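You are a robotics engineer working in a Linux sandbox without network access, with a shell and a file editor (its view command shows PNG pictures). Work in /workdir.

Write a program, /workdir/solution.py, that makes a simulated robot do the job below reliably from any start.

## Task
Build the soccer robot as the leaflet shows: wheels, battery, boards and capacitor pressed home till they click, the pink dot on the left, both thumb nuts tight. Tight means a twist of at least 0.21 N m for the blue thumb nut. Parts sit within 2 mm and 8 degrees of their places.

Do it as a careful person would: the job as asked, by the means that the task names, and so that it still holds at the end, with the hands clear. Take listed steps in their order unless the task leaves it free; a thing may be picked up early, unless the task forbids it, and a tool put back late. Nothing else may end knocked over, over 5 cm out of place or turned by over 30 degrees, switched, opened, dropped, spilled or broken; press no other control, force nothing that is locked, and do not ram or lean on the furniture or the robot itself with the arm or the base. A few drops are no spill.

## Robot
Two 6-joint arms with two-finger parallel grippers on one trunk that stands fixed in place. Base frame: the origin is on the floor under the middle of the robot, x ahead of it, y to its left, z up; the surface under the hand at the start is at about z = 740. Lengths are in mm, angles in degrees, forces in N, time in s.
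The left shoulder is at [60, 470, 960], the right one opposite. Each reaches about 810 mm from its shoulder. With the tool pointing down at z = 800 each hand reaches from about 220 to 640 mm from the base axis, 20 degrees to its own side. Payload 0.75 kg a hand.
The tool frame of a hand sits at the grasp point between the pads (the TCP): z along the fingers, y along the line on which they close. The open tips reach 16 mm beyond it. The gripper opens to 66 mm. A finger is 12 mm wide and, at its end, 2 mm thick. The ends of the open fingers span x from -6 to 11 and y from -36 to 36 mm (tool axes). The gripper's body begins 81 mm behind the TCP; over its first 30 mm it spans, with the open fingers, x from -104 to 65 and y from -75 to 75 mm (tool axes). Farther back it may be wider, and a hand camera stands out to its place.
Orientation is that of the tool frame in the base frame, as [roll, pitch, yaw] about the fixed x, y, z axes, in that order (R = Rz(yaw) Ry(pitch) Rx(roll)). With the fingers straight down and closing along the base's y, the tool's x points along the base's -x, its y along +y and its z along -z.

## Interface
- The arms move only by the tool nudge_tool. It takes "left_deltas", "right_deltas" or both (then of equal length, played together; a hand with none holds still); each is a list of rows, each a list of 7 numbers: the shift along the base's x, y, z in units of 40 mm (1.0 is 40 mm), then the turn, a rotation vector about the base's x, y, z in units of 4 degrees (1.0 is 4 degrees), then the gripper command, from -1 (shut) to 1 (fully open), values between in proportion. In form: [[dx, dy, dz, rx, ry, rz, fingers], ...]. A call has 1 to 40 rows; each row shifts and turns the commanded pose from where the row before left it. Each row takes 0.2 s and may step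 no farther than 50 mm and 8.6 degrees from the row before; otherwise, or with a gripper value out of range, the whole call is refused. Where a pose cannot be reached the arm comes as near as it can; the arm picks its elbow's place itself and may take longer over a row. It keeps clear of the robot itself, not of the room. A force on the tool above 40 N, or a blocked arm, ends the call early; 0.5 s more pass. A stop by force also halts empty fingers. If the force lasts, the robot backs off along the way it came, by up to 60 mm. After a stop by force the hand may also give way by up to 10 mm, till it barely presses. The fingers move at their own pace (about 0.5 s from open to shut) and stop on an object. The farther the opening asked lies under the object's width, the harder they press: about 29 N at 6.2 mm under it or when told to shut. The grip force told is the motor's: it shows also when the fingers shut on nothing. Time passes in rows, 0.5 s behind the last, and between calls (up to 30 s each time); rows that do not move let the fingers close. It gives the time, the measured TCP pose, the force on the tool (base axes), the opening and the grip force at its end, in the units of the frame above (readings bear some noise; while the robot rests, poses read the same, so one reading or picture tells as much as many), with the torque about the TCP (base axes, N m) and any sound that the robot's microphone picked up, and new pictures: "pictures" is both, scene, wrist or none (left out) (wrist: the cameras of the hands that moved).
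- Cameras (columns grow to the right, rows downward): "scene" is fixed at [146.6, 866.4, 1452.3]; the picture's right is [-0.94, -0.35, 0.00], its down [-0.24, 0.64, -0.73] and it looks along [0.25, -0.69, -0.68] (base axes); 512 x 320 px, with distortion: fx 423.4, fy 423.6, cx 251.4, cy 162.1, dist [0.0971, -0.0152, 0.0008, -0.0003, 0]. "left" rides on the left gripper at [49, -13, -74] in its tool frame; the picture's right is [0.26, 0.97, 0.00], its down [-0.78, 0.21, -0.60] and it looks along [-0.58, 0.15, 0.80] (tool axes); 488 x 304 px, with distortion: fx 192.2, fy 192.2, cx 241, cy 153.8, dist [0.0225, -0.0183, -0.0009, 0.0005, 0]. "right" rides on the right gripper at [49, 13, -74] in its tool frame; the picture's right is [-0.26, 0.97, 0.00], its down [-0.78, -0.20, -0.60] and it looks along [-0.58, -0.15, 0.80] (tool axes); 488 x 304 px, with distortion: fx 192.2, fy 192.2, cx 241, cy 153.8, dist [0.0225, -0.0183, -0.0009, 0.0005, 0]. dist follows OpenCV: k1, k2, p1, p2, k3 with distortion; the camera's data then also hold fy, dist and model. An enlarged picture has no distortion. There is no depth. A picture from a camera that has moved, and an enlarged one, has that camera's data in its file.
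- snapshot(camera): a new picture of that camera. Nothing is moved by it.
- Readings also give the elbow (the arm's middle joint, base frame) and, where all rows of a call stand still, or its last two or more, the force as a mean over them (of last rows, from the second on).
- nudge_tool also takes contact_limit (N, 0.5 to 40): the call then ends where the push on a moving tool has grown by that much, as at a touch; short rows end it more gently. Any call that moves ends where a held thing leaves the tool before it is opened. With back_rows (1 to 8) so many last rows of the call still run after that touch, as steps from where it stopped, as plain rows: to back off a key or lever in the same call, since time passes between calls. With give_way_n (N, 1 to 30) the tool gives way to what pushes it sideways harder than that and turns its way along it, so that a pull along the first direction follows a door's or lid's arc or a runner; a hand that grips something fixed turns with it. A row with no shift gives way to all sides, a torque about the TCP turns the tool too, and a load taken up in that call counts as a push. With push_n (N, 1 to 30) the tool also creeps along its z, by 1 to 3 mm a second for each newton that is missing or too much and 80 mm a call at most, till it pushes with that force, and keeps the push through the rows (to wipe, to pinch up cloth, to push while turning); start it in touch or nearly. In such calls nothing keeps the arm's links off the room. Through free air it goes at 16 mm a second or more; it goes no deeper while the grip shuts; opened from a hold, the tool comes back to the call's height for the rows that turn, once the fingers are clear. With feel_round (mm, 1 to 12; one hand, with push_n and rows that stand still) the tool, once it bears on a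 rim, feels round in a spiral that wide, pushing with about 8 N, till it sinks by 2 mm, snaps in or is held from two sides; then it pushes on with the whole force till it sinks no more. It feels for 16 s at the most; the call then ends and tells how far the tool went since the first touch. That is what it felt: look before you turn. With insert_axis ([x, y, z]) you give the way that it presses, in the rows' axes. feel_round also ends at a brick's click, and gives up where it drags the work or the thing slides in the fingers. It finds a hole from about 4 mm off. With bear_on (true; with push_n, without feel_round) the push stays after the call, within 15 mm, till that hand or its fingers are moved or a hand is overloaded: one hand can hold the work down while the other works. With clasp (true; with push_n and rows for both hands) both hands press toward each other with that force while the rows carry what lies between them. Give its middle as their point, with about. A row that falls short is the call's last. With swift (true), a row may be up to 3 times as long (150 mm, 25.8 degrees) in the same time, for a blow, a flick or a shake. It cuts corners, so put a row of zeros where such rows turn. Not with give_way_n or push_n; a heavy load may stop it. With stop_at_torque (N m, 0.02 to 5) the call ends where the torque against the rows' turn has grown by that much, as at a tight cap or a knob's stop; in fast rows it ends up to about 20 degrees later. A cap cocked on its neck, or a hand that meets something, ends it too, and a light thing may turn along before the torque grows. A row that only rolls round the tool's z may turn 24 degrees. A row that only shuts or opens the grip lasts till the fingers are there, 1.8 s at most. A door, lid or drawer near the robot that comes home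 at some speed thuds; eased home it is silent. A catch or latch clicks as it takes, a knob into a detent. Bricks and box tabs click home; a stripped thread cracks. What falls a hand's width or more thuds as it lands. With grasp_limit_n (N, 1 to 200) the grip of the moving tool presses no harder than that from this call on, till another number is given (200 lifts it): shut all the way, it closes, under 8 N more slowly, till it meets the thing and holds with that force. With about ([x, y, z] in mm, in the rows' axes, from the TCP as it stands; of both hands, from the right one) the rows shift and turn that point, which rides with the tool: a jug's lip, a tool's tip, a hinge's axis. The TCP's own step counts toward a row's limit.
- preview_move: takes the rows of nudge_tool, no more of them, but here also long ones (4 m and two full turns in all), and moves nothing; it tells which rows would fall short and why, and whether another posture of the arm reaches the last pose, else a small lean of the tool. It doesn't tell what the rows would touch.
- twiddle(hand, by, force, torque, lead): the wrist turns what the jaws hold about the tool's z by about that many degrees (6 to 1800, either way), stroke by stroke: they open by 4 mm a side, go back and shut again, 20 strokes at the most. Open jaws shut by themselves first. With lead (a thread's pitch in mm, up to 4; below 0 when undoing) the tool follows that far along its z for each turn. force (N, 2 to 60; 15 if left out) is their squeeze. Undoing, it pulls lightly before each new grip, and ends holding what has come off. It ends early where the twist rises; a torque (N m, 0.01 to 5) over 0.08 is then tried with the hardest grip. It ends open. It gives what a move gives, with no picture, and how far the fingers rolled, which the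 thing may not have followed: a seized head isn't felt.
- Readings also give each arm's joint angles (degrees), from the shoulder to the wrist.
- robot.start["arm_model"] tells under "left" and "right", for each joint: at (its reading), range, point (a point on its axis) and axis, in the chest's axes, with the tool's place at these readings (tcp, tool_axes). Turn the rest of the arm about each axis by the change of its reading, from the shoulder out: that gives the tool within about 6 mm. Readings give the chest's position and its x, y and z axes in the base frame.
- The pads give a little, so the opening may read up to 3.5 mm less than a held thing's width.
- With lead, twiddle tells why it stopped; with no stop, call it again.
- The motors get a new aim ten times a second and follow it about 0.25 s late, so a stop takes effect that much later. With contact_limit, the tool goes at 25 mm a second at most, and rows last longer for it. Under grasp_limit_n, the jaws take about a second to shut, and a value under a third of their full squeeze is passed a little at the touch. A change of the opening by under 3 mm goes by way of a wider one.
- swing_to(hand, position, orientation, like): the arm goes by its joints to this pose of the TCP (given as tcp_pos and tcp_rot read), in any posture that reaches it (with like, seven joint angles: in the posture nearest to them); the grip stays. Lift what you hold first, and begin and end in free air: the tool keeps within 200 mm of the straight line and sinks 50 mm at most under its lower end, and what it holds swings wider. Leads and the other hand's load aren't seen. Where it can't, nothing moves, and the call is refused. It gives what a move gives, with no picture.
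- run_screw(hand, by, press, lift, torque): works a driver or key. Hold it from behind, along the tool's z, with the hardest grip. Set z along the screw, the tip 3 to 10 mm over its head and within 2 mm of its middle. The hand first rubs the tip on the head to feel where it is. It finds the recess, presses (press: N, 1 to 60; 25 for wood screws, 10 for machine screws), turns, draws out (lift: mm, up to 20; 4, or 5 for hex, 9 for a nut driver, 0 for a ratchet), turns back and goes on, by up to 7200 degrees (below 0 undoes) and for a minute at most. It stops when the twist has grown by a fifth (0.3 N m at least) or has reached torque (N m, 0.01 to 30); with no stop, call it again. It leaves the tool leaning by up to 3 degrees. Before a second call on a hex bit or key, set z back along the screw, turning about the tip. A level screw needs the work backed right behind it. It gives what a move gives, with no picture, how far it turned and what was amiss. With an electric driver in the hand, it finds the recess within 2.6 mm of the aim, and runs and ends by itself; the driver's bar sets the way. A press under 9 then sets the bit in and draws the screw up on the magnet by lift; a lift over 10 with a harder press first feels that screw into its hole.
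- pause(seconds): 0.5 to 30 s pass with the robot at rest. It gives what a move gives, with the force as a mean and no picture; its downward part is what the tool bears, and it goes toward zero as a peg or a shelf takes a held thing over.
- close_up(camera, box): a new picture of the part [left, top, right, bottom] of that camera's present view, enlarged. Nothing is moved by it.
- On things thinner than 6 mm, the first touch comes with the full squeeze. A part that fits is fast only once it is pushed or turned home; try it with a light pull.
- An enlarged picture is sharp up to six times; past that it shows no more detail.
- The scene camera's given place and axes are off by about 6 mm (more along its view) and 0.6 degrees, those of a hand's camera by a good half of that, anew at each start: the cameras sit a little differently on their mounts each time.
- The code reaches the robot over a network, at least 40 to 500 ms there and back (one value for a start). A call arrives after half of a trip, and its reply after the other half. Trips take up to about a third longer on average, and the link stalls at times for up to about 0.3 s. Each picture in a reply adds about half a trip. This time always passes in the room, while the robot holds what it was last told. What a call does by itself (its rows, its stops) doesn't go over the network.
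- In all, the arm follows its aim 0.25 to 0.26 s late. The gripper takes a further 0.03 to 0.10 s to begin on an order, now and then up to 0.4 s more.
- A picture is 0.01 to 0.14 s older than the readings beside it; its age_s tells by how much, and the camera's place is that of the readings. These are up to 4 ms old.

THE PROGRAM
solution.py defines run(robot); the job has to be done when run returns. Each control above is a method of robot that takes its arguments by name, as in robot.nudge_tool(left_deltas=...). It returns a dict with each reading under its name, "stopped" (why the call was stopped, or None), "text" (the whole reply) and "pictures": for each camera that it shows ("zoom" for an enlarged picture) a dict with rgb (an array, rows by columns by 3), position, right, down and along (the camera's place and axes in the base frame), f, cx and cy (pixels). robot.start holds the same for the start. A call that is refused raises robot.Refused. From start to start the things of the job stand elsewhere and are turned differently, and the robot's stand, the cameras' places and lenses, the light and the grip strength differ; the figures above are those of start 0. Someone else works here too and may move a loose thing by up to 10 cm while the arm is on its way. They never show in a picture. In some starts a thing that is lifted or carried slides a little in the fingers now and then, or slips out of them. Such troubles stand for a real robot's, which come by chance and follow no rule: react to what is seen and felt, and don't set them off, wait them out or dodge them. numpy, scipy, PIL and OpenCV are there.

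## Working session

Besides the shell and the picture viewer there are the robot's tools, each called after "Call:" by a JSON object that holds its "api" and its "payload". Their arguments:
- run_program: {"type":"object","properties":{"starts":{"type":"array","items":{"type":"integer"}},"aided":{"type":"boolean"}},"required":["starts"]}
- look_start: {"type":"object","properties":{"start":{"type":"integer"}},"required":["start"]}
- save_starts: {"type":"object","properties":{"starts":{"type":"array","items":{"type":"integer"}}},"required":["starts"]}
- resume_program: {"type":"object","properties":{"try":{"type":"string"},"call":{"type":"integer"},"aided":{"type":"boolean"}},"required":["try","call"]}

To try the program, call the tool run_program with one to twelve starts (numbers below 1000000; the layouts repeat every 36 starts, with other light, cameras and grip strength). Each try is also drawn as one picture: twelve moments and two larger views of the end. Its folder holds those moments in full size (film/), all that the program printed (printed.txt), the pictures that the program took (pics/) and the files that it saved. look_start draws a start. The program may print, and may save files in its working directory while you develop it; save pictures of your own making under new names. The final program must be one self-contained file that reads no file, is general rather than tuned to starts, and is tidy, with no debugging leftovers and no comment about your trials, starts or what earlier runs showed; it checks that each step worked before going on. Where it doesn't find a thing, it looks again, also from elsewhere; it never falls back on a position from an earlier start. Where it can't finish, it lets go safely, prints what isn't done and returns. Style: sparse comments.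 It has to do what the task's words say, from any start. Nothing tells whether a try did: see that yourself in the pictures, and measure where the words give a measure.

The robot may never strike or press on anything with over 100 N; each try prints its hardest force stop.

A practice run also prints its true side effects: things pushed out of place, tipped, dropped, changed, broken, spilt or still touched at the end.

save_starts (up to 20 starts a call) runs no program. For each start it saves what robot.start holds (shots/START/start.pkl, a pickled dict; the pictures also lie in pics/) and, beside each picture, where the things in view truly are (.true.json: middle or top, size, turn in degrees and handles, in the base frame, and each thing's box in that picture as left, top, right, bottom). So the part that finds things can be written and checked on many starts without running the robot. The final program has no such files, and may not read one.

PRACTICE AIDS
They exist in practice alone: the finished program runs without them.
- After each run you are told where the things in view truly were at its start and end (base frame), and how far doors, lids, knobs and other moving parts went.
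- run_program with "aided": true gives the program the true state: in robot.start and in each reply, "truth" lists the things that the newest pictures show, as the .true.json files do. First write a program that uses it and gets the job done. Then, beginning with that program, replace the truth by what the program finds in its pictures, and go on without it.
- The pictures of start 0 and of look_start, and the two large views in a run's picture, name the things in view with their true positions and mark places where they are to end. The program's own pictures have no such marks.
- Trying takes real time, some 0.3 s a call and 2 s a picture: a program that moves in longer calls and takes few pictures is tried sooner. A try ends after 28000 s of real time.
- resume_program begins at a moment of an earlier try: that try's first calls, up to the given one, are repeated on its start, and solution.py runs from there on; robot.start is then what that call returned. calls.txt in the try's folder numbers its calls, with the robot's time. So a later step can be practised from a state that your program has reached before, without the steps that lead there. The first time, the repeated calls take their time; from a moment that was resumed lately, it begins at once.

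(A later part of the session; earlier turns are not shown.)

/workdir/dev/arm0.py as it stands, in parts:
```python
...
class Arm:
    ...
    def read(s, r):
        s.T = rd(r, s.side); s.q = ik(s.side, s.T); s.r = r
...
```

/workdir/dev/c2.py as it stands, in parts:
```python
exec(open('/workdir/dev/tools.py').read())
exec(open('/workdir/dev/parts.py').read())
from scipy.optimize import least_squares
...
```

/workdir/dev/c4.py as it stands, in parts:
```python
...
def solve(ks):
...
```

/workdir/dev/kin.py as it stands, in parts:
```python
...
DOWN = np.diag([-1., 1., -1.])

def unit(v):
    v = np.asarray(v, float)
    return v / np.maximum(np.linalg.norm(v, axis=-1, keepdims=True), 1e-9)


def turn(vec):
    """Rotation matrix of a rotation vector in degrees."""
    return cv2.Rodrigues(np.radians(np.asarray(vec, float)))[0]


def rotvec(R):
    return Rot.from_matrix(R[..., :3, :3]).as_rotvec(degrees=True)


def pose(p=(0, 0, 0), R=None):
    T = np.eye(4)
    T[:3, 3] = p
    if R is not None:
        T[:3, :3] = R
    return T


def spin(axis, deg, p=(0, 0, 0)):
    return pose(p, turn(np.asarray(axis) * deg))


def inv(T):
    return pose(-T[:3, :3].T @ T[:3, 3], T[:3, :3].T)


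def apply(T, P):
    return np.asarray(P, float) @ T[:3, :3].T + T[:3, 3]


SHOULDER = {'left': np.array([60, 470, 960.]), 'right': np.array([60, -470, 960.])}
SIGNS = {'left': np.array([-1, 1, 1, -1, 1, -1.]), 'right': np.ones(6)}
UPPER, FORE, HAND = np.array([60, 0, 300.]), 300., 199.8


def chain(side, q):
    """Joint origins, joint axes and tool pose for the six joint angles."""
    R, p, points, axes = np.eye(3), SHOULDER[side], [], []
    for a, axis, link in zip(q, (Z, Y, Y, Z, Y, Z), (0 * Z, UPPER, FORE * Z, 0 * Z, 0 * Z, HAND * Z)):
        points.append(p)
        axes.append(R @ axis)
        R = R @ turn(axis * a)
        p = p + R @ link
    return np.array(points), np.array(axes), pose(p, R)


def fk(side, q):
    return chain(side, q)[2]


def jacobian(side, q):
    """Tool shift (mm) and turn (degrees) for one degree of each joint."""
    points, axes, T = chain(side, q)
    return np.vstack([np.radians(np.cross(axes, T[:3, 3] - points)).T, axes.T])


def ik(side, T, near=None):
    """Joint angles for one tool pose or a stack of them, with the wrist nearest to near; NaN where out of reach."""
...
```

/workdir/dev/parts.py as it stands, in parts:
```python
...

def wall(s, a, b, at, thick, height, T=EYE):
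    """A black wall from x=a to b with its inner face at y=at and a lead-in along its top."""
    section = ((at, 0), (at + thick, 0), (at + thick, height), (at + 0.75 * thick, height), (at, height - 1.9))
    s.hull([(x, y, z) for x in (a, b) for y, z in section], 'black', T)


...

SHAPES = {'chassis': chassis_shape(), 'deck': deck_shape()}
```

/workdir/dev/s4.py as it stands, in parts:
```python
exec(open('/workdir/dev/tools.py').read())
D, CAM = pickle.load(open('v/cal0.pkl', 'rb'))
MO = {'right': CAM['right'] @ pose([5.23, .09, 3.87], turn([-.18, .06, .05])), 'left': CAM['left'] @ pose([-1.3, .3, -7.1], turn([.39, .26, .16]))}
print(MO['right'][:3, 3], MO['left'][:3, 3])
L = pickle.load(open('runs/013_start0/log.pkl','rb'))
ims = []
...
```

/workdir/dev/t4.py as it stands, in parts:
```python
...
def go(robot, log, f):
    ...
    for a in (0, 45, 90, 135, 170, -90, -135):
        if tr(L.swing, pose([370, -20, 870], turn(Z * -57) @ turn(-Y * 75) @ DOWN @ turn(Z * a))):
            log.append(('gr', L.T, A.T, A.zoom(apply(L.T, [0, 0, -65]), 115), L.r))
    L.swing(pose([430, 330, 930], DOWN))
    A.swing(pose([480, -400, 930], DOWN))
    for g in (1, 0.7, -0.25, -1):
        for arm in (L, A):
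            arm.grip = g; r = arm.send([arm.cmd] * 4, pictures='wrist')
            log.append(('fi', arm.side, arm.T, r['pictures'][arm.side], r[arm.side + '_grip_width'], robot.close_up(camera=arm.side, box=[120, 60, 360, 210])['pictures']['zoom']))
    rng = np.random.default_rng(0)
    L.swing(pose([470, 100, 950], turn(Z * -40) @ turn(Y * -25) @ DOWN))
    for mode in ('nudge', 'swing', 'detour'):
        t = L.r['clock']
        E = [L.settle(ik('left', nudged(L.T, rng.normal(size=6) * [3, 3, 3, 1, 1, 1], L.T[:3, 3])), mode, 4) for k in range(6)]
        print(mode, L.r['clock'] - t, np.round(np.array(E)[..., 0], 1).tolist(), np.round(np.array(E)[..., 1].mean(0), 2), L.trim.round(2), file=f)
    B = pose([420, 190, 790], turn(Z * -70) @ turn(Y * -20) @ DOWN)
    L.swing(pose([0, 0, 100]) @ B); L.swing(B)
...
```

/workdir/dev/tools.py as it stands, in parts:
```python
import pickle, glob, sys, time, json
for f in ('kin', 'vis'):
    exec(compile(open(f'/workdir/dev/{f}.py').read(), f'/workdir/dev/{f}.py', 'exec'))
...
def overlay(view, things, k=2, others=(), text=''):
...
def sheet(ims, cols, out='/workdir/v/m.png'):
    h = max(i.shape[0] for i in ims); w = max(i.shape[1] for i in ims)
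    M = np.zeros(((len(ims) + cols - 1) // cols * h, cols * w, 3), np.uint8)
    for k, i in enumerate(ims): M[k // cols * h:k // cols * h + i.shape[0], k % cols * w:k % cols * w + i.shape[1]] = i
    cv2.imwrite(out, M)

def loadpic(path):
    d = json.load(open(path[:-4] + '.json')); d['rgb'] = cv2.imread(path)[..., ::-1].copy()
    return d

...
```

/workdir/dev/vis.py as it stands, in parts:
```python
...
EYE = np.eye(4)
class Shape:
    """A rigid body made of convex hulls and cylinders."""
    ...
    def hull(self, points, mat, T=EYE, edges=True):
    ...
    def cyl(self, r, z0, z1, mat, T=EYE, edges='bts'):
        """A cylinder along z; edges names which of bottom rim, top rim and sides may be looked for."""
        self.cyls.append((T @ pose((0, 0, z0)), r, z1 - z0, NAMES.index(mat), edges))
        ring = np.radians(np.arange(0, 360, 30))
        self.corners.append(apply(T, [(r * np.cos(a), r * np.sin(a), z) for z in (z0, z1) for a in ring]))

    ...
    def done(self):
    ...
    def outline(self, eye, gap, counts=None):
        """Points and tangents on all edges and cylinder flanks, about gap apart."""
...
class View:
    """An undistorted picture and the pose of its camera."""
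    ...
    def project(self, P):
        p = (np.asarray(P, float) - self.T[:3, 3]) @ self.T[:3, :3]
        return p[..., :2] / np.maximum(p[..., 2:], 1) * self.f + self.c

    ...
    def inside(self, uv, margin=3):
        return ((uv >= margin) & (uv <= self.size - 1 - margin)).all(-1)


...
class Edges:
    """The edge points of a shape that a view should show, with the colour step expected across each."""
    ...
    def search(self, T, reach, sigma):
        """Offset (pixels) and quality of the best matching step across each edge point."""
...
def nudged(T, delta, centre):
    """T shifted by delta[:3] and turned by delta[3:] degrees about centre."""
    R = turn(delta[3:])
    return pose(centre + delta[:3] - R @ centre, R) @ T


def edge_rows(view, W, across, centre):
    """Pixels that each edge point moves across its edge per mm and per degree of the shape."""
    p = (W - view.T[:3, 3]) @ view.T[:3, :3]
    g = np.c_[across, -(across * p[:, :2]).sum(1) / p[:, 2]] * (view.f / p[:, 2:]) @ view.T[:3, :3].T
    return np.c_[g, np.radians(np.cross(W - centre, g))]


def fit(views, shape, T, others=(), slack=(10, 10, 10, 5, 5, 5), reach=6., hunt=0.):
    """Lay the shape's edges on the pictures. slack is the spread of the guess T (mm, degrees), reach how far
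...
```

View /workdir/v/m.png

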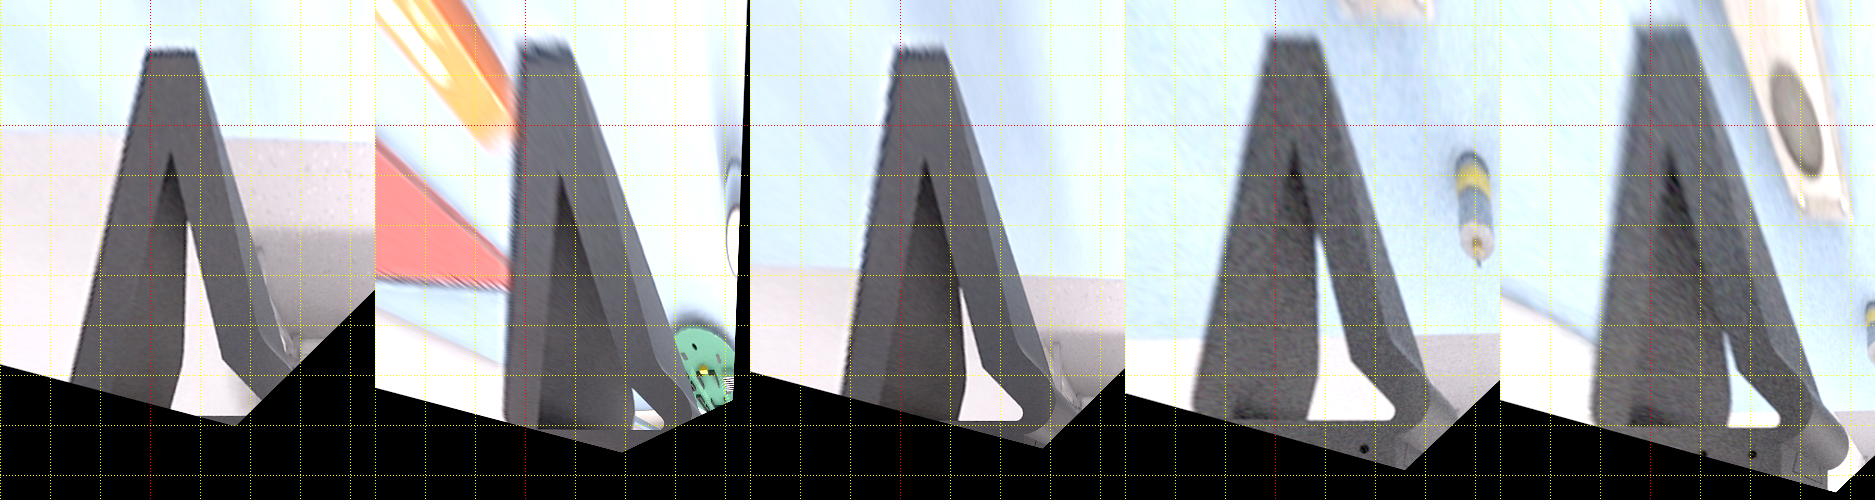

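```bash
cd /workdir && cat > dev/s5.py <<'E'
exec(open('/workdir/dev/tools.py').read())
D, CAM = pickle.load(open('v/cal0.pkl', 'rb'))
MO = {'right': CAM['right'] @ pose([5.23, .09, 3.87], turn([-.18, .06, .05])), 'left': CAM['left'] @ pose([-1.3, .3, -6.1], turn([.39, .26, .16]))}
L = pickle.load(open('runs/013_start0/log.pkl','rb'))
P = dict(tip=15.7, xa=-1., xb=9., xc=-12., xd=24., g0=0., g1=4., t0=1.5, t1=19., t2=19., bx=23., bz=-57., br=9., b0=5., b1=22.)
def build(P, w):
    s = Shape(); p = type('p', (), P)
    for k in (1, -1):
        s.hull([(x, k * (w / 2 + y), z) for x, y, z in ((p.xa, p.g0, p.tip), (p.xb, p.g0, p.tip), (p.xa, p.t0, p.tip), (p.xb, p.t0, p.tip),
               (p.xc, p.g1, -42), (p.xd, p.g1, -42), (p.xc, p.t1, -42), (p.xd, p.t2, -42))], 'finger')
        s.cyl(p.br, p.b0, p.b1, 'finger', spin(X, -90 * k, (p.bx, k * w / 2, p.bz)), 's')
        s.hull([(x, k * (w / 2 + y), z) for x, z in ((p.xc, -42), (p.xd, -42), (p.xc - 3, -70), (p.xd, -70)) for y in (p.g1, p.t1)], 'finger', edges=False)
    return s.done()
items = [(l[1], l[4], View(l[k])) for l in L if l[0] == 'fi' for k in (3, 5)]
free = list(P); P0 = dict(P); n = len(free); T = {s: inv(MO[s]) for s in MO}; T0 = dict(T)
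for it in range(9):
    r = max(2., 14 / 1.35 ** it)
    H = np.diag(np.r_[[1 / 4.] * n, ([1 / 4.] * 3 + [1 / .01] * 3) * 2]); H[0, 0] = 10; H[5, 5] = 10
    g = -H @ np.r_[[P[k] - P0[k] for k in free], np.concatenate([np.r_[T[s][:3, 3] - T0[s][:3, 3], rotvec(T[s][:3, :3] @ T0[s][:3, :3].T)] for s in ('left', 'right')])]
    for side, w, view in items:
        view.T = EYE; shape = build(P, w); t = T[side]
        e = Edges(view, shape, t, gap=3, most=2000)
        W, uv, across, off, q = e.search(t, r, 1.)
        eye = inv(t)[:3, 3]
        def pts(k):
            o = build({**P, k: P[k] + .02}, w).outline(eye, 1, e.counts)[0]
            return ((view.project(apply(t, o[e.index])) - uv) * across).sum(1) / .02
        J = np.c_[np.array([pts(k) for k in free]).T, edge_rows(view, W, across, t[:3, 3])]
        J[np.abs(J) > 100] = 0
        wt = e.weight * q / (1 + (off / (.5 * r)) ** 2) ** 2 * (e.P[:, 2] > -41) * (1 if side == 'right' else .3) + e.weight * q / (1 + (off / (.5 * r)) ** 2) ** 2 * (e.P[:, 2] < -45) * .1
        idx = np.r_[np.arange(n), n + 6 * (side == 'right') + np.arange(6)]
        H[np.ix_(idx, idx)] += J.T @ (J * wt[:, None]) / 10; g[idx] += J.T @ (wt * off) / 10
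    d = np.linalg.solve(H, g)
    for k, v in zip(free, d): P[k] += v
    for i, s in enumerate(('left', 'right')): T[s] = nudged(T[s], d[n + 6 * i:n + 6 * i + 6], T[s][:3, 3])
print({k: round(float(v), 2) for k, v in P.items()})
for s in T: print(s, inv(T[s])[:3, 3], MO[s][:3, 3], rotvec(T[s] @ MO[s]))
sheet([overlay(v, [(build(P, w), T[s])], 1) for s, w, v in items if w in (65.9, 25.2)], 4)
E
./py dev/s5.py
```

```text
{'tip': 15.58, 'xa': 0.86, 'xb': 10.64, 'xc': -18.12, 'xd': 22.98, 'g0': -0.08, 'g1': 4.92, 't0': 1.94, 't1': 19.0, 't2': 24.72, 'bx': 23.13, 'bz': -56.68, 'br': 8.66, 'b0': 5.0, 'b1': 22.0}
right [ 47.1   16.91 -70.9 ] [ 45.15  17.08 -71.12] [-0.03 -0.05 -0.14]
left [ 53.88 -14.93 -78.77] [ 52.34 -16.2  -78.92] [-0.01  0.01  0.08]
```

View /workdir/v/m.png

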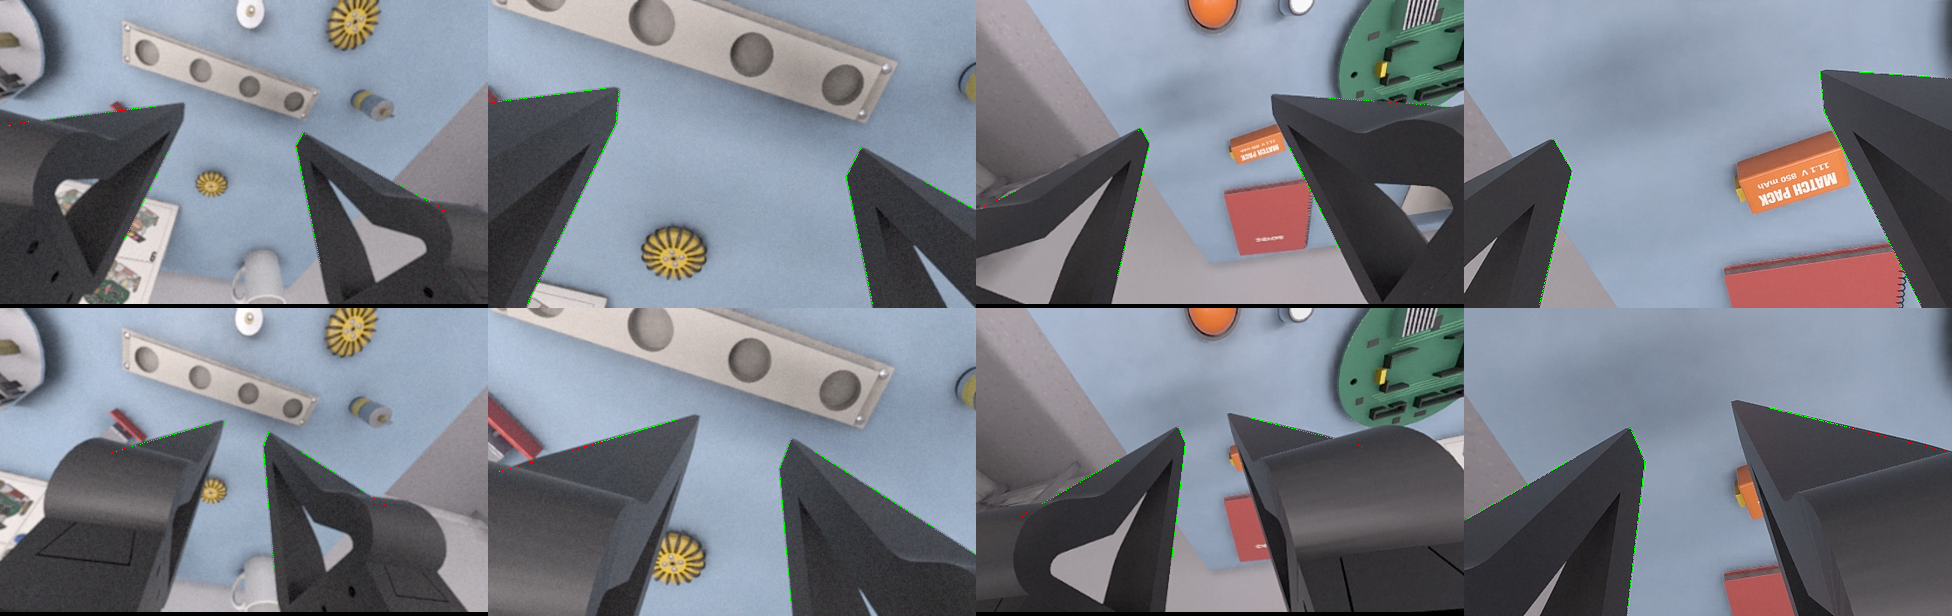

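```bash
cd /workdir && cat > dev/s6.py <<'E'
exec(open('/workdir/dev/tools.py').read())
def rd(r, side): return pose(r[side + '_tcp_pos'], Rot.from_euler('xyz', r[side + '_tcp_rot'], degrees=True).as_matrix())
ref = {}
for s in range(10):
    st = pickle.load(open(f'shots/{s}/start.pkl', 'rb')); out = []
    for side in ('left', 'right'):
        T = rd(st, side); C = inv(T) @ View(st['pictures'][side]).read; ref.setdefault(side, C)
        j = np.array(st[side + '_joint angles'])[[0, 1, 3, 4, 5, 6]] * SIGNS[side]
        j = np.array(st[side + '_joint angles'])[[0, 1, 3, 4, 5, 6]] * ([-1, 1, 1, -1, 1, -1] if side == 'left' else 1)
        out += [C[:3, 3], rotvec(inv(ref[side]) @ C), T[:3, 3] - fk(side, j)[:3, 3]]
    print(s, *out)
print(ref['left'].round(5).tolist(), ref['right'].round(5).tolist())
print({k: v for k, v in st['pictures']['left'].items() if k != 'rgb'})
for l in pickle.load(open('runs/012_start0/log.pkl', 'rb')):
    side, T, r = l[1], l[2], l[4]
    j = np.array(r[side + '_joint angles'])[[0, 1, 3, 4, 5, 6]] * ([-1, 1, 1, -1, 1, -1] if side == 'left' else 1)
    F = fk(side, j); print(side, j, T[:3, 3] - F[:3, 3], View(l[3]).read[:3, 3] - apply(F, [48.55, 13 if side == 'right' else -13, -74.25]))
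E
./py dev/s6.py
```

```text
0 [ 49.39 -14.08 -73.84] [0. 0. 0.] [0.13 0.04 0.07] [ 48.8   12.64 -74.17] [0. 0. 0.] [-0.23 -0.31  0.42]
1 [ 50.25 -12.78 -73.86] [ 0.01  0.12 -0.08] [-0.39  0.34  0.02] [ 48.39  13.41 -74.01] [ 0.04  0.04 -0.04] [-0.17 -0.22  0.46]
2 [ 47.62 -12.04 -74.  ] [ 0.06  0.12 -0.14] [-0.38  0.61  0.31] [ 48.52  12.55 -74.38] [ 0.1   0.06 -0.11] [-0.25 -0.25  0.56]
3 [ 49.69 -13.73 -74.1 ] [-0.09  0.06  0.  ] [-0.64  0.11  0.  ] [ 48.49  13.18 -74.13] [-0.03  0.04  0.05] [-0.22 -0.47  0.89]
4 [ 48.35 -14.31 -74.16] [-0.07  0.08 -0.04] [-0.23  0.29 -0.08] [ 48.92  13.08 -74.24] [-0.08  0.11 -0.03] [-0.55  0.    0.36]
5 [ 49.39 -11.69 -73.73] [-0.02  0.05 -0.09] [ 0.04  0.21 -0.06] [ 48.3   12.86 -74.14] [ 0.    0.05 -0.02] [-0.32 -0.54  0.47]
6 [ 48.92 -14.57 -73.98] [-0.03  0.11 -0.09] [0.   0.32 0.26] [ 48.79  13.18 -74.33] [0.05 0.06 0.03] [-0.14 -0.54  0.49]
7 [ 49.15 -11.86 -73.88] [-0.1   0.06 -0.07] [-0.44  0.2  -0.04] [ 48.16  13.01 -73.99] [-0.01 -0.    0.01] [-0.22 -0.51 -0.35]
8 [ 46.85 -13.36 -73.91] [-0.09  0.11 -0.07] [-0.72  0.34 -0.05] [ 48.99  12.67 -73.95] [-0.03  0.07 -0.08] [-0.15 -0.13  0.23]
9 [ 49.52 -11.97 -73.96] [ 0.01  0.01 -0.09] [-0.41  0.19 -0.08] [ 48.12  13.13 -74.01] [0.06 0.02 0.04] [-0.26 -0.37  0.79]
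[[0.25443, -0.77613, -0.57696, 49.38679], [0.96709, 0.20445, 0.15144, -14.08483], [0.00042, -0.59651, 0.80261, -73.84255], [0.0, 0.0, 0.0, 1.0]] [[-0.25636, -0.77568, -0.57672, 48.79512], [0.96658, -0.20553, -0.15323, 12.63748], [0.00032, -0.59673, 0.80244, -74.17426], [0.0, 0.0, 0.0, 1.0]]
{'position': array([ 297.5,  222.2, 1109.3]), 'right': array([-0.25,  0.97,  0.01]), 'down': array([0.78, 0.2 , 0.59]), 'along': array([ 0.57,  0.16, -0.81]), 'f': 192.2, 'cx': 241.0, 'cy': 153.8, 'fy': 192.2, 'dist': array([ 0.02, -0.02, -0.  ,  0.  ,  0.  ]), 'model': 'radial', 'age_s': 0.037}
left [-47.4  18.5  81.5  -0.1  61.2   0.1] [-0.18  0.53  0.38] [-0.31 -1.23 -0.08]
left [-66.8  12.3 106.2  43.9  44.3 -76.3] [-0.27  0.64  0.41] [-0.79 -0.83  0.2 ]
left [-28.3  11.4 105.9 -43.5  44.7  76.1] [-0.3   0.22  0.3 ] [-0.4  -1.48 -0.06]
left [-48.4  11.8  94.4   0.5  49.7 148.5] [-0.46  0.35  0.19] [-0.8  -1.47  0.28]
left [-47.2  11.8  94.3  -0.7  49.7 -98.3] [-0.11  0.55  0.03] [ 0.1  -1.18 -0.27]
left [-48.    1.1 139.2  -1.  -13.3  30.6] [-0.08  0.41 -0.03] [-0.81 -0.93 -0.01]
left [-48.1  47.8  27.6  -0.  100.8  79.5] [0.04 0.15 0.87] [-0.53 -1.17  0.42]
right [52.3 32.1 59.9  0.2 69.5 -0.1] [-0.17 -0.24  0.09] [-0.22  0.66 -0.25]
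right [ 35.9  23.2  90.6  39.7  46.8 -68.9] [-0.24 -0.11  0.29] [-0.21 -0.06  0.17]
right [ 69.1  22.8  91.2 -39.6  46.4  68.8] [-0.16 -0.24  0.4 ] [-0.41  0.37  0.56]
right [ 52.5  23.4  77.3   0.   55.2 149.2] [-0.47 -0.1   0.69] [-0.82  0.29  0.76]
right [ 53.   24.2  75.7  -0.3  56.1 -99.1] [-0.5  -0.22  0.56] [-0.4   0.02  0.37]
right [ 52.1  10.9 126.6  -3.4  -9.9  32.9] [-0.35 -0.41  0.29] [-0.39 -0.02  0.53]
```

```bash
cd /workdir && cat > dev/arm.py <<'E'


# ---------------------------------------------------------------- one arm

# Spread of the small shifts (mm) and turns (degrees) by which each joint and the camera may differ from the readings.
ERRORS = np.array([[.5, .5, .5, .1, .1, .7], [.5, .5, .5, .1, .7, .1], [.7, .7, .7, .1, .7, .1], [.7, .7, .7, .15, .15, 3],
                   [.7, 1.5, .7, .25, 3, .15], [.7, .7, .5, .25, .25, 3], [.3, .3, .3, .35, .35, .35]])
STIFFNESS = np.array([2., 4.6, 4., .5, 1., .2])


class Arm:
    """Moves one arm to true poses, allowing for its errors and for the friction in its joints."""

    def __init__(self, robot, side):
        self.robot, self.side = robot, side
        self.errors = np.zeros((7, 6))
        self.trim = np.zeros((2, 6))
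        self.grip, self.held, self.q = 1., None, None
        self.take(robot.start)
        self.cmd = self.q.copy()
        pic = robot.start['pictures'][side]
        self.lens = pic['f'], pic['cx'], pic['cy']
        given = View(pic).read
        self.nominal = pose((48.55, -13 if side == 'left' else 13, -74.25), self.read[:3, :3].T @ given[:3, :3])
        self.shift = (self.read @ self.nominal - given)[:3, 3]
        self.mount = self.nominal

    def take(self, reply):
        side = self.side
        self.reply = reply
        self.read = pose(reply[side + '_tcp_pos'], Rot.from_euler('xyz', reply[side + '_tcp_rot'], degrees=True).as_matrix())
        joints = np.delete(reply[side + '_joint angles'], 2) * SIGNS[side]
        q = ik(side, self.read, joints)
        self.q = q if np.abs(q - joints).max() < 1.5 else joints
        self.width = float(reply[side + '_grip_width'])
        self.force = np.array(reply[side + '_force'], float)

    def frames(self, q):
        """The frame before each joint and, last, the true pose of the tool."""
        out = [pose(SHOULDER[self.side])]
        for a, axis, link, e in zip(q, AXES, LINKS, self.errors):
            out.append(out[-1] @ pose(e[:3], turn(e[3:])) @ spin(axis, a) @ pose(link))
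        return out

    def true(self, q):
        return self.frames(q)[-1]

    @property
    def T(self):
        return self.true(self.q)

    @property
    def camera(self):
        """The camera's pose in the tool frame."""
        return pose(self.errors[6, :3], turn(self.errors[6, 3:])) @ self.mount

    @property
    def offsets(self):
        return (self.errors[:6, 3:] * AXES).sum(1)

    def aim(self, G, near=None):
        """The joint readings at which the tool truly is at G."""
        q = ik(self.side, G, near) - self.offsets
        if np.isnan(q).any():
            return q
        for _ in range(3):
            T, J = self.true(q), jacobian(self.side, q + self.offsets)
            miss = np.r_[G[:3, 3] - T[:3, 3], rotvec(G[:3, :3] @ T[:3, :3].T)]
            q = q + np.linalg.solve(J.T @ J + 0.003 * np.eye(6), J.T @ miss)
        return q

    def band(self, q):
        """How far the command has to lead each joint to move it down (first row) or up."""
        points, _, T = chain(self.side, q)
        out = np.linalg.norm((np.vstack([points[2:4], T[:3, 3]]) - points[0])[:, :2], axis=1)
        load = out @ (0.3, 0.4, 0.3) / 400
        bias = np.array([0.07, -1.35 * load, -0.36, -0.08, -0.1, 0.17])
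        half = np.array([0.08, 0.5 + 0.47 * load, 0.3, 0.06, 0.08, 0.15])
        return np.array([bias - half, bias + half]) + self.trim

    def swing(self, q):
        T = fk(self.side, q)
        self.take(self.robot.swing_to(hand=self.side, position=T[:3, 3].tolist(),
                                      orientation=Rot.from_matrix(T[:3, :3]).as_euler('xyz', degrees=True).tolist(),
                                      like=np.insert(q * SIGNS[self.side], 2, 0).tolist()))
        self.cmd = q if not self.reply['stopped'] else self.q
        return self.reply

    def send(self, commands, **options):
        """Run rows through these joint commands."""
        rows, last = [], fk(self.side, self.cmd)
        for c in commands:
            T = fk(self.side, c)
            step = np.r_[(T[:3, 3] - last[:3, 3]) / 40, rotvec(T[:3, :3] @ last[:3, :3].T) / 4]
            n = max(1, int(np.ceil(max(np.linalg.norm(step[:3]) / 1.2, np.linalg.norm(step[3:]) / 2.1))))
            rows += [[*map(float, step / n), float(self.grip)]] * n
            last = T
        for k in range(0, len(rows), 40):
            self.take(self.robot.nudge_tool(**{self.side + '_deltas': rows[k:k + 40]}, **options))
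            if self.reply['stopped']:
                self.cmd = self.q
                return self.reply
        self.cmd = np.array(commands[-1])
        return self.reply

    def follow(self, path, rest=1, **options):
        """Lead the joints through these readings."""
        commands, q, lead = [], self.q, self.cmd - self.q
        for goal in path:
            low, high = self.band(goal)
            fresh = np.clip(lead + 15 * (goal - q), low, high)
            if np.abs(fresh - lead).max() > 0.7 and len(path) > 1:
                commands.append(q + fresh)
            commands.append(goal + fresh)
            moved, q, lead = goal - q, goal, fresh
        self.send(commands + commands[-1:] * rest, **options)
        return moved

    def line(self, G, pace=15., free=True, **options):
        """Move the tool straight to G, by about pace mm a row. In free air, learn from where it ends."""
        T, start = self.T, self.q
        shift, twist = G[:3, 3] - T[:3, 3], rotvec(G[:3, :3] @ T[:3, :3].T)
        n = max(1, int(np.ceil(max(np.linalg.norm(shift), 4 * np.linalg.norm(twist)) / pace)))
        path = [self.q]
        for s in np.arange(1, n + 1) / n:
            path.append(self.aim(pose(T[:3, 3] + s * shift, turn(s * twist) @ T[:3, :3]), path[-1]))
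        if np.isnan(path).any():
            raise Trouble('a straight move leaves the reach of the arm')
        moved = self.follow(path[1:], **options)
        if free and not self.reply['stopped']:
            miss = path[-1] - self.q
            sure = (np.abs(self.q - start) > 0.25) & (np.abs(moved) > 0.07) & (np.abs(miss) < 0.8)
            self.trim[(moved > 0).astype(int), np.arange(6)] += 0.3 * miss * sure
        return self.reply

    def fingers(self, width):
        self.grip = float(np.clip(width / 33 - 1, -1, 1))
        return self.send([self.cmd] * 2)

    def view(self, pic):
        view = View(pic)
        view.arm, view.width = self, self.width
        view.q = ik(self.side, pose(self.shift) @ view.read @ inv(self.nominal), self.q)
        if not np.abs(view.q - self.q).max() < 3:
            view.q = self.q
        return self.place(view)

    def place(self, view):
        view.tool = self.true(view.q)
        view.T = view.tool @ self.camera
        return view

    def zoom(self, box):
        return self.view(self.robot.close_up(camera=self.side, box=[float(b) for b in box])['pictures']['zoom'])

    def look(self, points):
        """An enlarged picture that takes in these points."""
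        f, *c = self.lens
        p = apply(inv(self.T @ self.camera), points)
        uv = np.clip(p[:, :2] / np.maximum(p[:, 2:], 20) * f + c, 0, (487, 303))
        half = np.array([1.6, 1]) * np.clip((np.ptp(uv, axis=0) / (3.2, 2)).max() + 2, 26, 151)
        mid = np.clip((uv.min(0) + uv.max(0)) / 2, half, (487, 303) - half)
        return self.zoom(np.r_[mid - half, mid + half])


def skew(v):
    return np.cross(np.eye(3), v)


def calibrate(arms, sights, chassis, guess):
    """Fit the arms' errors and the chassis's pose to all sights of the chassis; gives that pose."""
    mid = SHAPES['chassis'].mid
    prior = 1 / np.r_[np.tile(ERRORS.ravel(), len(arms)), 60, 60, 20, .03, .03, 30] ** 2
    for _ in range(3):
        centre = apply(chassis, mid)
        x = np.r_[np.ravel([a.errors for a in arms]), centre - apply(guess, mid), rotvec(chassis[:3, :3] @ guess[:3, :3].T)]
        H, g = np.diag(prior), -prior * x
        for arm, q, seen, cov in sights:
            frames = arm.frames(q)
            camera = frames[-1] @ arm.camera
            T = camera @ seen
            miss = np.r_[apply(T, mid) - centre, rotvec(T[:3, :3] @ chassis[:3, :3].T)]
            moves = [np.block([[F[:3, :3], np.radians(skew(F[:3, 3] - centre)) @ F[:3, :3]], [np.zeros((3, 3)), F[:3, :3]]])
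                     for F in frames]
            J = np.zeros((6, len(x)))
            k = 42 * arms.index(arm)
            J[:, k:k + 42], J[:, -6:] = np.hstack(moves), -np.eye(6)
            W = np.linalg.inv(3 * cov + moves[-1] @ np.diag(np.repeat([.2, .08], 3) ** 2) @ moves[-1].T)
            W = W / (1 + miss @ W @ miss / 40 * (_ > 0))
            H, g = H + J.T @ W @ J, g - J.T @ W @ miss
        step = np.linalg.solve(H, g)
        for k, arm in enumerate(arms):
            arm.errors += step[42 * k:42 * k + 42].reshape(7, 6)
        chassis = nudged(chassis, step[-6:], centre)
    return chassis
E
./py - <<'E'
s = open('dev/kin.py').read()
s = s.replace("UPPER, FORE, HAND = np.array([60, 0, 300.]), 300., 199.8\n", "UPPER, FORE, HAND = np.array([60, 0, 300.]), 300., 199.8\nAXES = np.array([Z, Y, Y, Z, Y, Z])\nLINKS = np.array([0 * Z, UPPER, FORE * Z, 0 * Z, 0 * Z, HAND * Z])\n")
s = s.replace("zip(q, (Z, Y, Y, Z, Y, Z), (0 * Z, UPPER, FORE * Z, 0 * Z, 0 * Z, HAND * Z))", "zip(q, AXES, LINKS)")
s = s.replace("def unit(v):", "class Trouble(Exception):\n    \"\"\"A step did not go as planned.\"\"\"\n\n\ndef unit(v):")
open('dev/kin.py', 'w').write(s)
s = open('dev/parts.py').read()
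s = s.replace("SHAPES = {", '''def fingers_shape(width):
    s = Shape()
    for k in (1, -1):
        def half(points):
            return [(x, k * (width / 2 + y), z) for x, y, z in points]
        s.hull(half([(x, y, 15.6) for x in (-1.05, 8.75) for y in (-0.08, 1.94)] +
                    [(-20, 4.92, -42), (21.1, 4.92, -42), (-20, 24.7, -42), (21.1, 24.7, -42)]), 'finger')
        s.cyl(9.5, 5.5, 27, 'finger', spin(X, -90 * k, (21.2, k * width / 2, -56.7)), '')
        s.hull(half([(x, y, z) for x, z in ((-20, -42), (21.1, -42), (-27, -62), (26, -50), (-22, -85), (26, -85))
                     for y in (5.5, 27)]), 'finger', edges=False)
    return s.done()


SHAPES = {''')
open('dev/parts.py', 'w').write(s)
s = open('dev/tools.py').read()
s = s.replace("for f in ('kin', 'vis'):", "for f in ('kin', 'vis', 'parts', 'arm'):")
s = s[:s.index('def wall(')]
open('dev/tools.py', 'w').write(s)
E
cat > dev/c5.py <<'E'
exec(open('/workdir/dev/tools.py').read())
D, CAM = pickle.load(open('v/cal0.pkl', 'rb'))
class R: start = pickle.load(open('shots/0/start.pkl', 'rb'))
arms = [Arm(R, 'left'), Arm(R, 'right')]; A = {a.side: a for a in arms}
L = pickle.load(open('runs/013_start0/log.pkl','rb'))
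for a in arms:
    for k in (3, 5):
        vs = [View(l[k], a.nominal) for l in L if l[0] == 'fi' and l[1] == a.side and l[4] == 65.9]
        T, share, cov = fit(vs, fingers_shape(65.9), EYE, slack=(5, 5, 5, .35, .35, .35), reach=8)
        print(a.side, share, (inv(T) @ a.nominal)[:3, 3], rotvec(T), np.sqrt(np.diag(cov)))
    a.mount = inv(T) @ a.nominal
sights = [(A[s], ik(s, pose(A[s].shift) @ cam @ inv(A[s].nominal)), M, cov) for s, tool, cam, M, cov in D]
g = pose([450, 40, 774.5]); C = g
for sub in (sights[:13], sights):
    for k in range(2): C = calibrate(arms, sub, C, g)
    print(C[:3, 3], rotvec(C))
    E = np.array([np.r_[apply(a.true(q) @ a.camera @ M, [5, 0, 45]) - apply(C, [5, 0, 45]), rotvec((a.true(q) @ a.camera @ M @ inv(C)))] for a, q, M, cov in sights])
    for a in arms: print(a.side, np.sqrt((E[[s[0] is a for s in sights]] ** 2).mean(0)), a.camera[:3, 3], a.offsets)
print(arms[0].errors, arms[1].errors)
pickle.dump(({a.side: (a.errors, a.mount) for a in arms}, C), open('v/arms0.pkl', 'wb'))
E
./py dev/c5.py
```

```text
left 0.9355509355509355 [ 52.35 -14.62 -78.25] [ 0.01 -0.04  0.07] [0.09 0.14 0.24 0.2  0.2  0.16]
left 0.9906832298136646 [ 52.4  -14.76 -78.86] [-0.02 -0.2   0.08] [0.09 0.09 0.11 0.11 0.15 0.09]
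right 0.9156378600823045 [ 45.4   16.71 -70.72] [ 0.36  0.38 -0.05] [0.07 0.13 0.22 0.18 0.18 0.14]
right 1.0 [ 45.5   16.87 -70.85] [ 0.23  0.4  -0.11] [0.08 0.09 0.11 0.1  0.15 0.1 ]
[449.04  40.79 774.31] [-0.   -0.01  0.26]
left [0.23 0.33 0.33 0.23 0.28 0.11] [ 51.86 -15.07 -79.1 ] [ 0.88 -0.34 -0.01 -2.28  1.26 -1.58]
right [0.2  0.14 0.16 0.11 0.12 0.05] [ 45.25  16.96 -70.97] [-0.07 -0.36  0.55  0.68 -0.92  2.33]
[448.54  40.76 775.1 ] [-0.01 -0.01  0.28]
left [0.16 0.23 0.33 0.23 0.25 0.1 ] [ 51.72 -15.15 -79.13] [ 0.84 -0.44  0.02 -2.29  1.3  -1.67]
right [0.15 0.1  0.13 0.08 0.11 0.05] [ 45.08  17.1  -71.04] [-0.01 -0.41  0.51  0.65 -0.89  2.39]
[[ 0.03  0.27 -0.01  0.07  0.08  0.84]
 [-0.1  -0.07 -0.01 -0.   -0.44  0.02]
 [-0.05 -0.14  0.18 -0.08  0.02 -0.08]
 [-0.09 -0.14  0.17  0.03  0.02 -2.29]
 [-0.26  1.44  0.17 -0.07  1.3  -0.01]
 [-0.3   0.31 -0.19 -0.19  0.01 -1.67]
 [-0.29 -0.14 -0.07 -0.16  0.27 -0.02]] [[-0.03 -0.27  0.01  0.01  0.06 -0.01]
 [-0.13 -0.09  0.01  0.03 -0.41 -0.  ]
 [-0.17 -0.17  0.01 -0.01  0.51  0.  ]
 [-0.13 -0.17 -0.26 -0.01  0.05  0.65]
 [-0.16 -0.4  -0.26 -0.06 -0.89  0.  ]
 [ 0.09 -0.09 -0.27 -0.06 -0.01  2.39]
 [-0.21  0.06 -0.1   0.11  0.16  0.03]]
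```

```bash
cd /workdir && cat >> dev/tools.py <<'E'
def arms0():
    class R: start = pickle.load(open('/workdir/shots/0/start.pkl', 'rb'))
    E, C = pickle.load(open('/workdir/v/arms0.pkl', 'rb')); A = {}
    for s in E: A[s] = Arm(R, s); A[s].errors, A[s].mount = E[s]
    return A, C
def calview(arm, pic):
    v = View(pic); v.q = ik(arm.side, pose(arm.shift) @ v.read @ inv(arm.nominal)); return arm.place(v)
E
cat > dev/s7.py <<'E'
exec(open('/workdir/dev/tools.py').read())
A, C = arms0()
L = [l for l in pickle.load(open('runs/013_start0/log.pkl','rb')) if l[0] == 'gr']
V = [(calview(A['right'], l[3]), A['left'].true(ik('left', l[1]))) for l in L]
for n in ('033', '035'):
    V.append((calview(A['right'], loadpic(f'runs/011_start0/pics/{n}_zoom.png')), A['left'].true(ik('left', pose([450, 60, 960], turn(Z * ((n == '035') * 90 - 35)) @ DOWN)))))
# carve
g = np.mgrid[-125:85:2, -90:90:2, -215:25:2].astype(float); P = g.reshape(3, -1).T
keep = np.ones(len(P), bool); cnt = np.zeros(len(P), int)
for v, T in V:
    uv = v.project(apply(T, P)); ins = v.inside(uv, 0); dark = cv2.dilate((cv2.GaussianBlur(v.rgb, (0, 0), .7).max(2) < 85).astype(np.uint8), np.ones((2, 2)))
    u = np.clip(uv, 0, v.size - 1).round().astype(int); keep &= ~ins | (dark[u[:, 1], u[:, 0]] > 0); cnt += ins
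K = (keep & (cnt >= 4)).reshape(g.shape[1:])
ims = []
def show(M, a0, b0, txt):
    im = cv2.resize(np.dstack([np.minimum(M * 14 + 70 * (M > 0), 255).astype(np.uint8)] * 3), None, fx=5, fy=5, interpolation=0)
    for i in range(im.shape[0]):
        if (a0 + i / 2.5) % 20 == 0: im[i, ::3] = (0, 0, 255) if a0 + i / 2.5 == 0 else (0, 160, 160)
    for i in range(im.shape[1]):
        if abs((b0 + i / 2.5 + .1) % 20) < .39: im[::3, i] = (0, 0, 255) if abs(b0 + i / 2.5) < 1 else (0, 160, 160)
    cv2.putText(im, txt, (3, 13), 0, .5, (0, 255, 0)); ims.append(im)
show(K.sum(1).T, -215 + 15 - 15 + 15 - 15, -125, 'x right, z down'); show(K.sum(0).T, -215, -90, 'y right, z down')
for im in ims:
    for z in range(-200, 21, 20): im[int((z + 215) * 2.5), ::3] = (0, 0, 255) if z == 0 else (0, 160, 160)
show(K[:, :, 55:70].sum(2).T, -90, -125, 'z -105..-75: x right, y down')
sheet(ims, 3)
E
./py dev/s7.py
```

```text
(no output)
```

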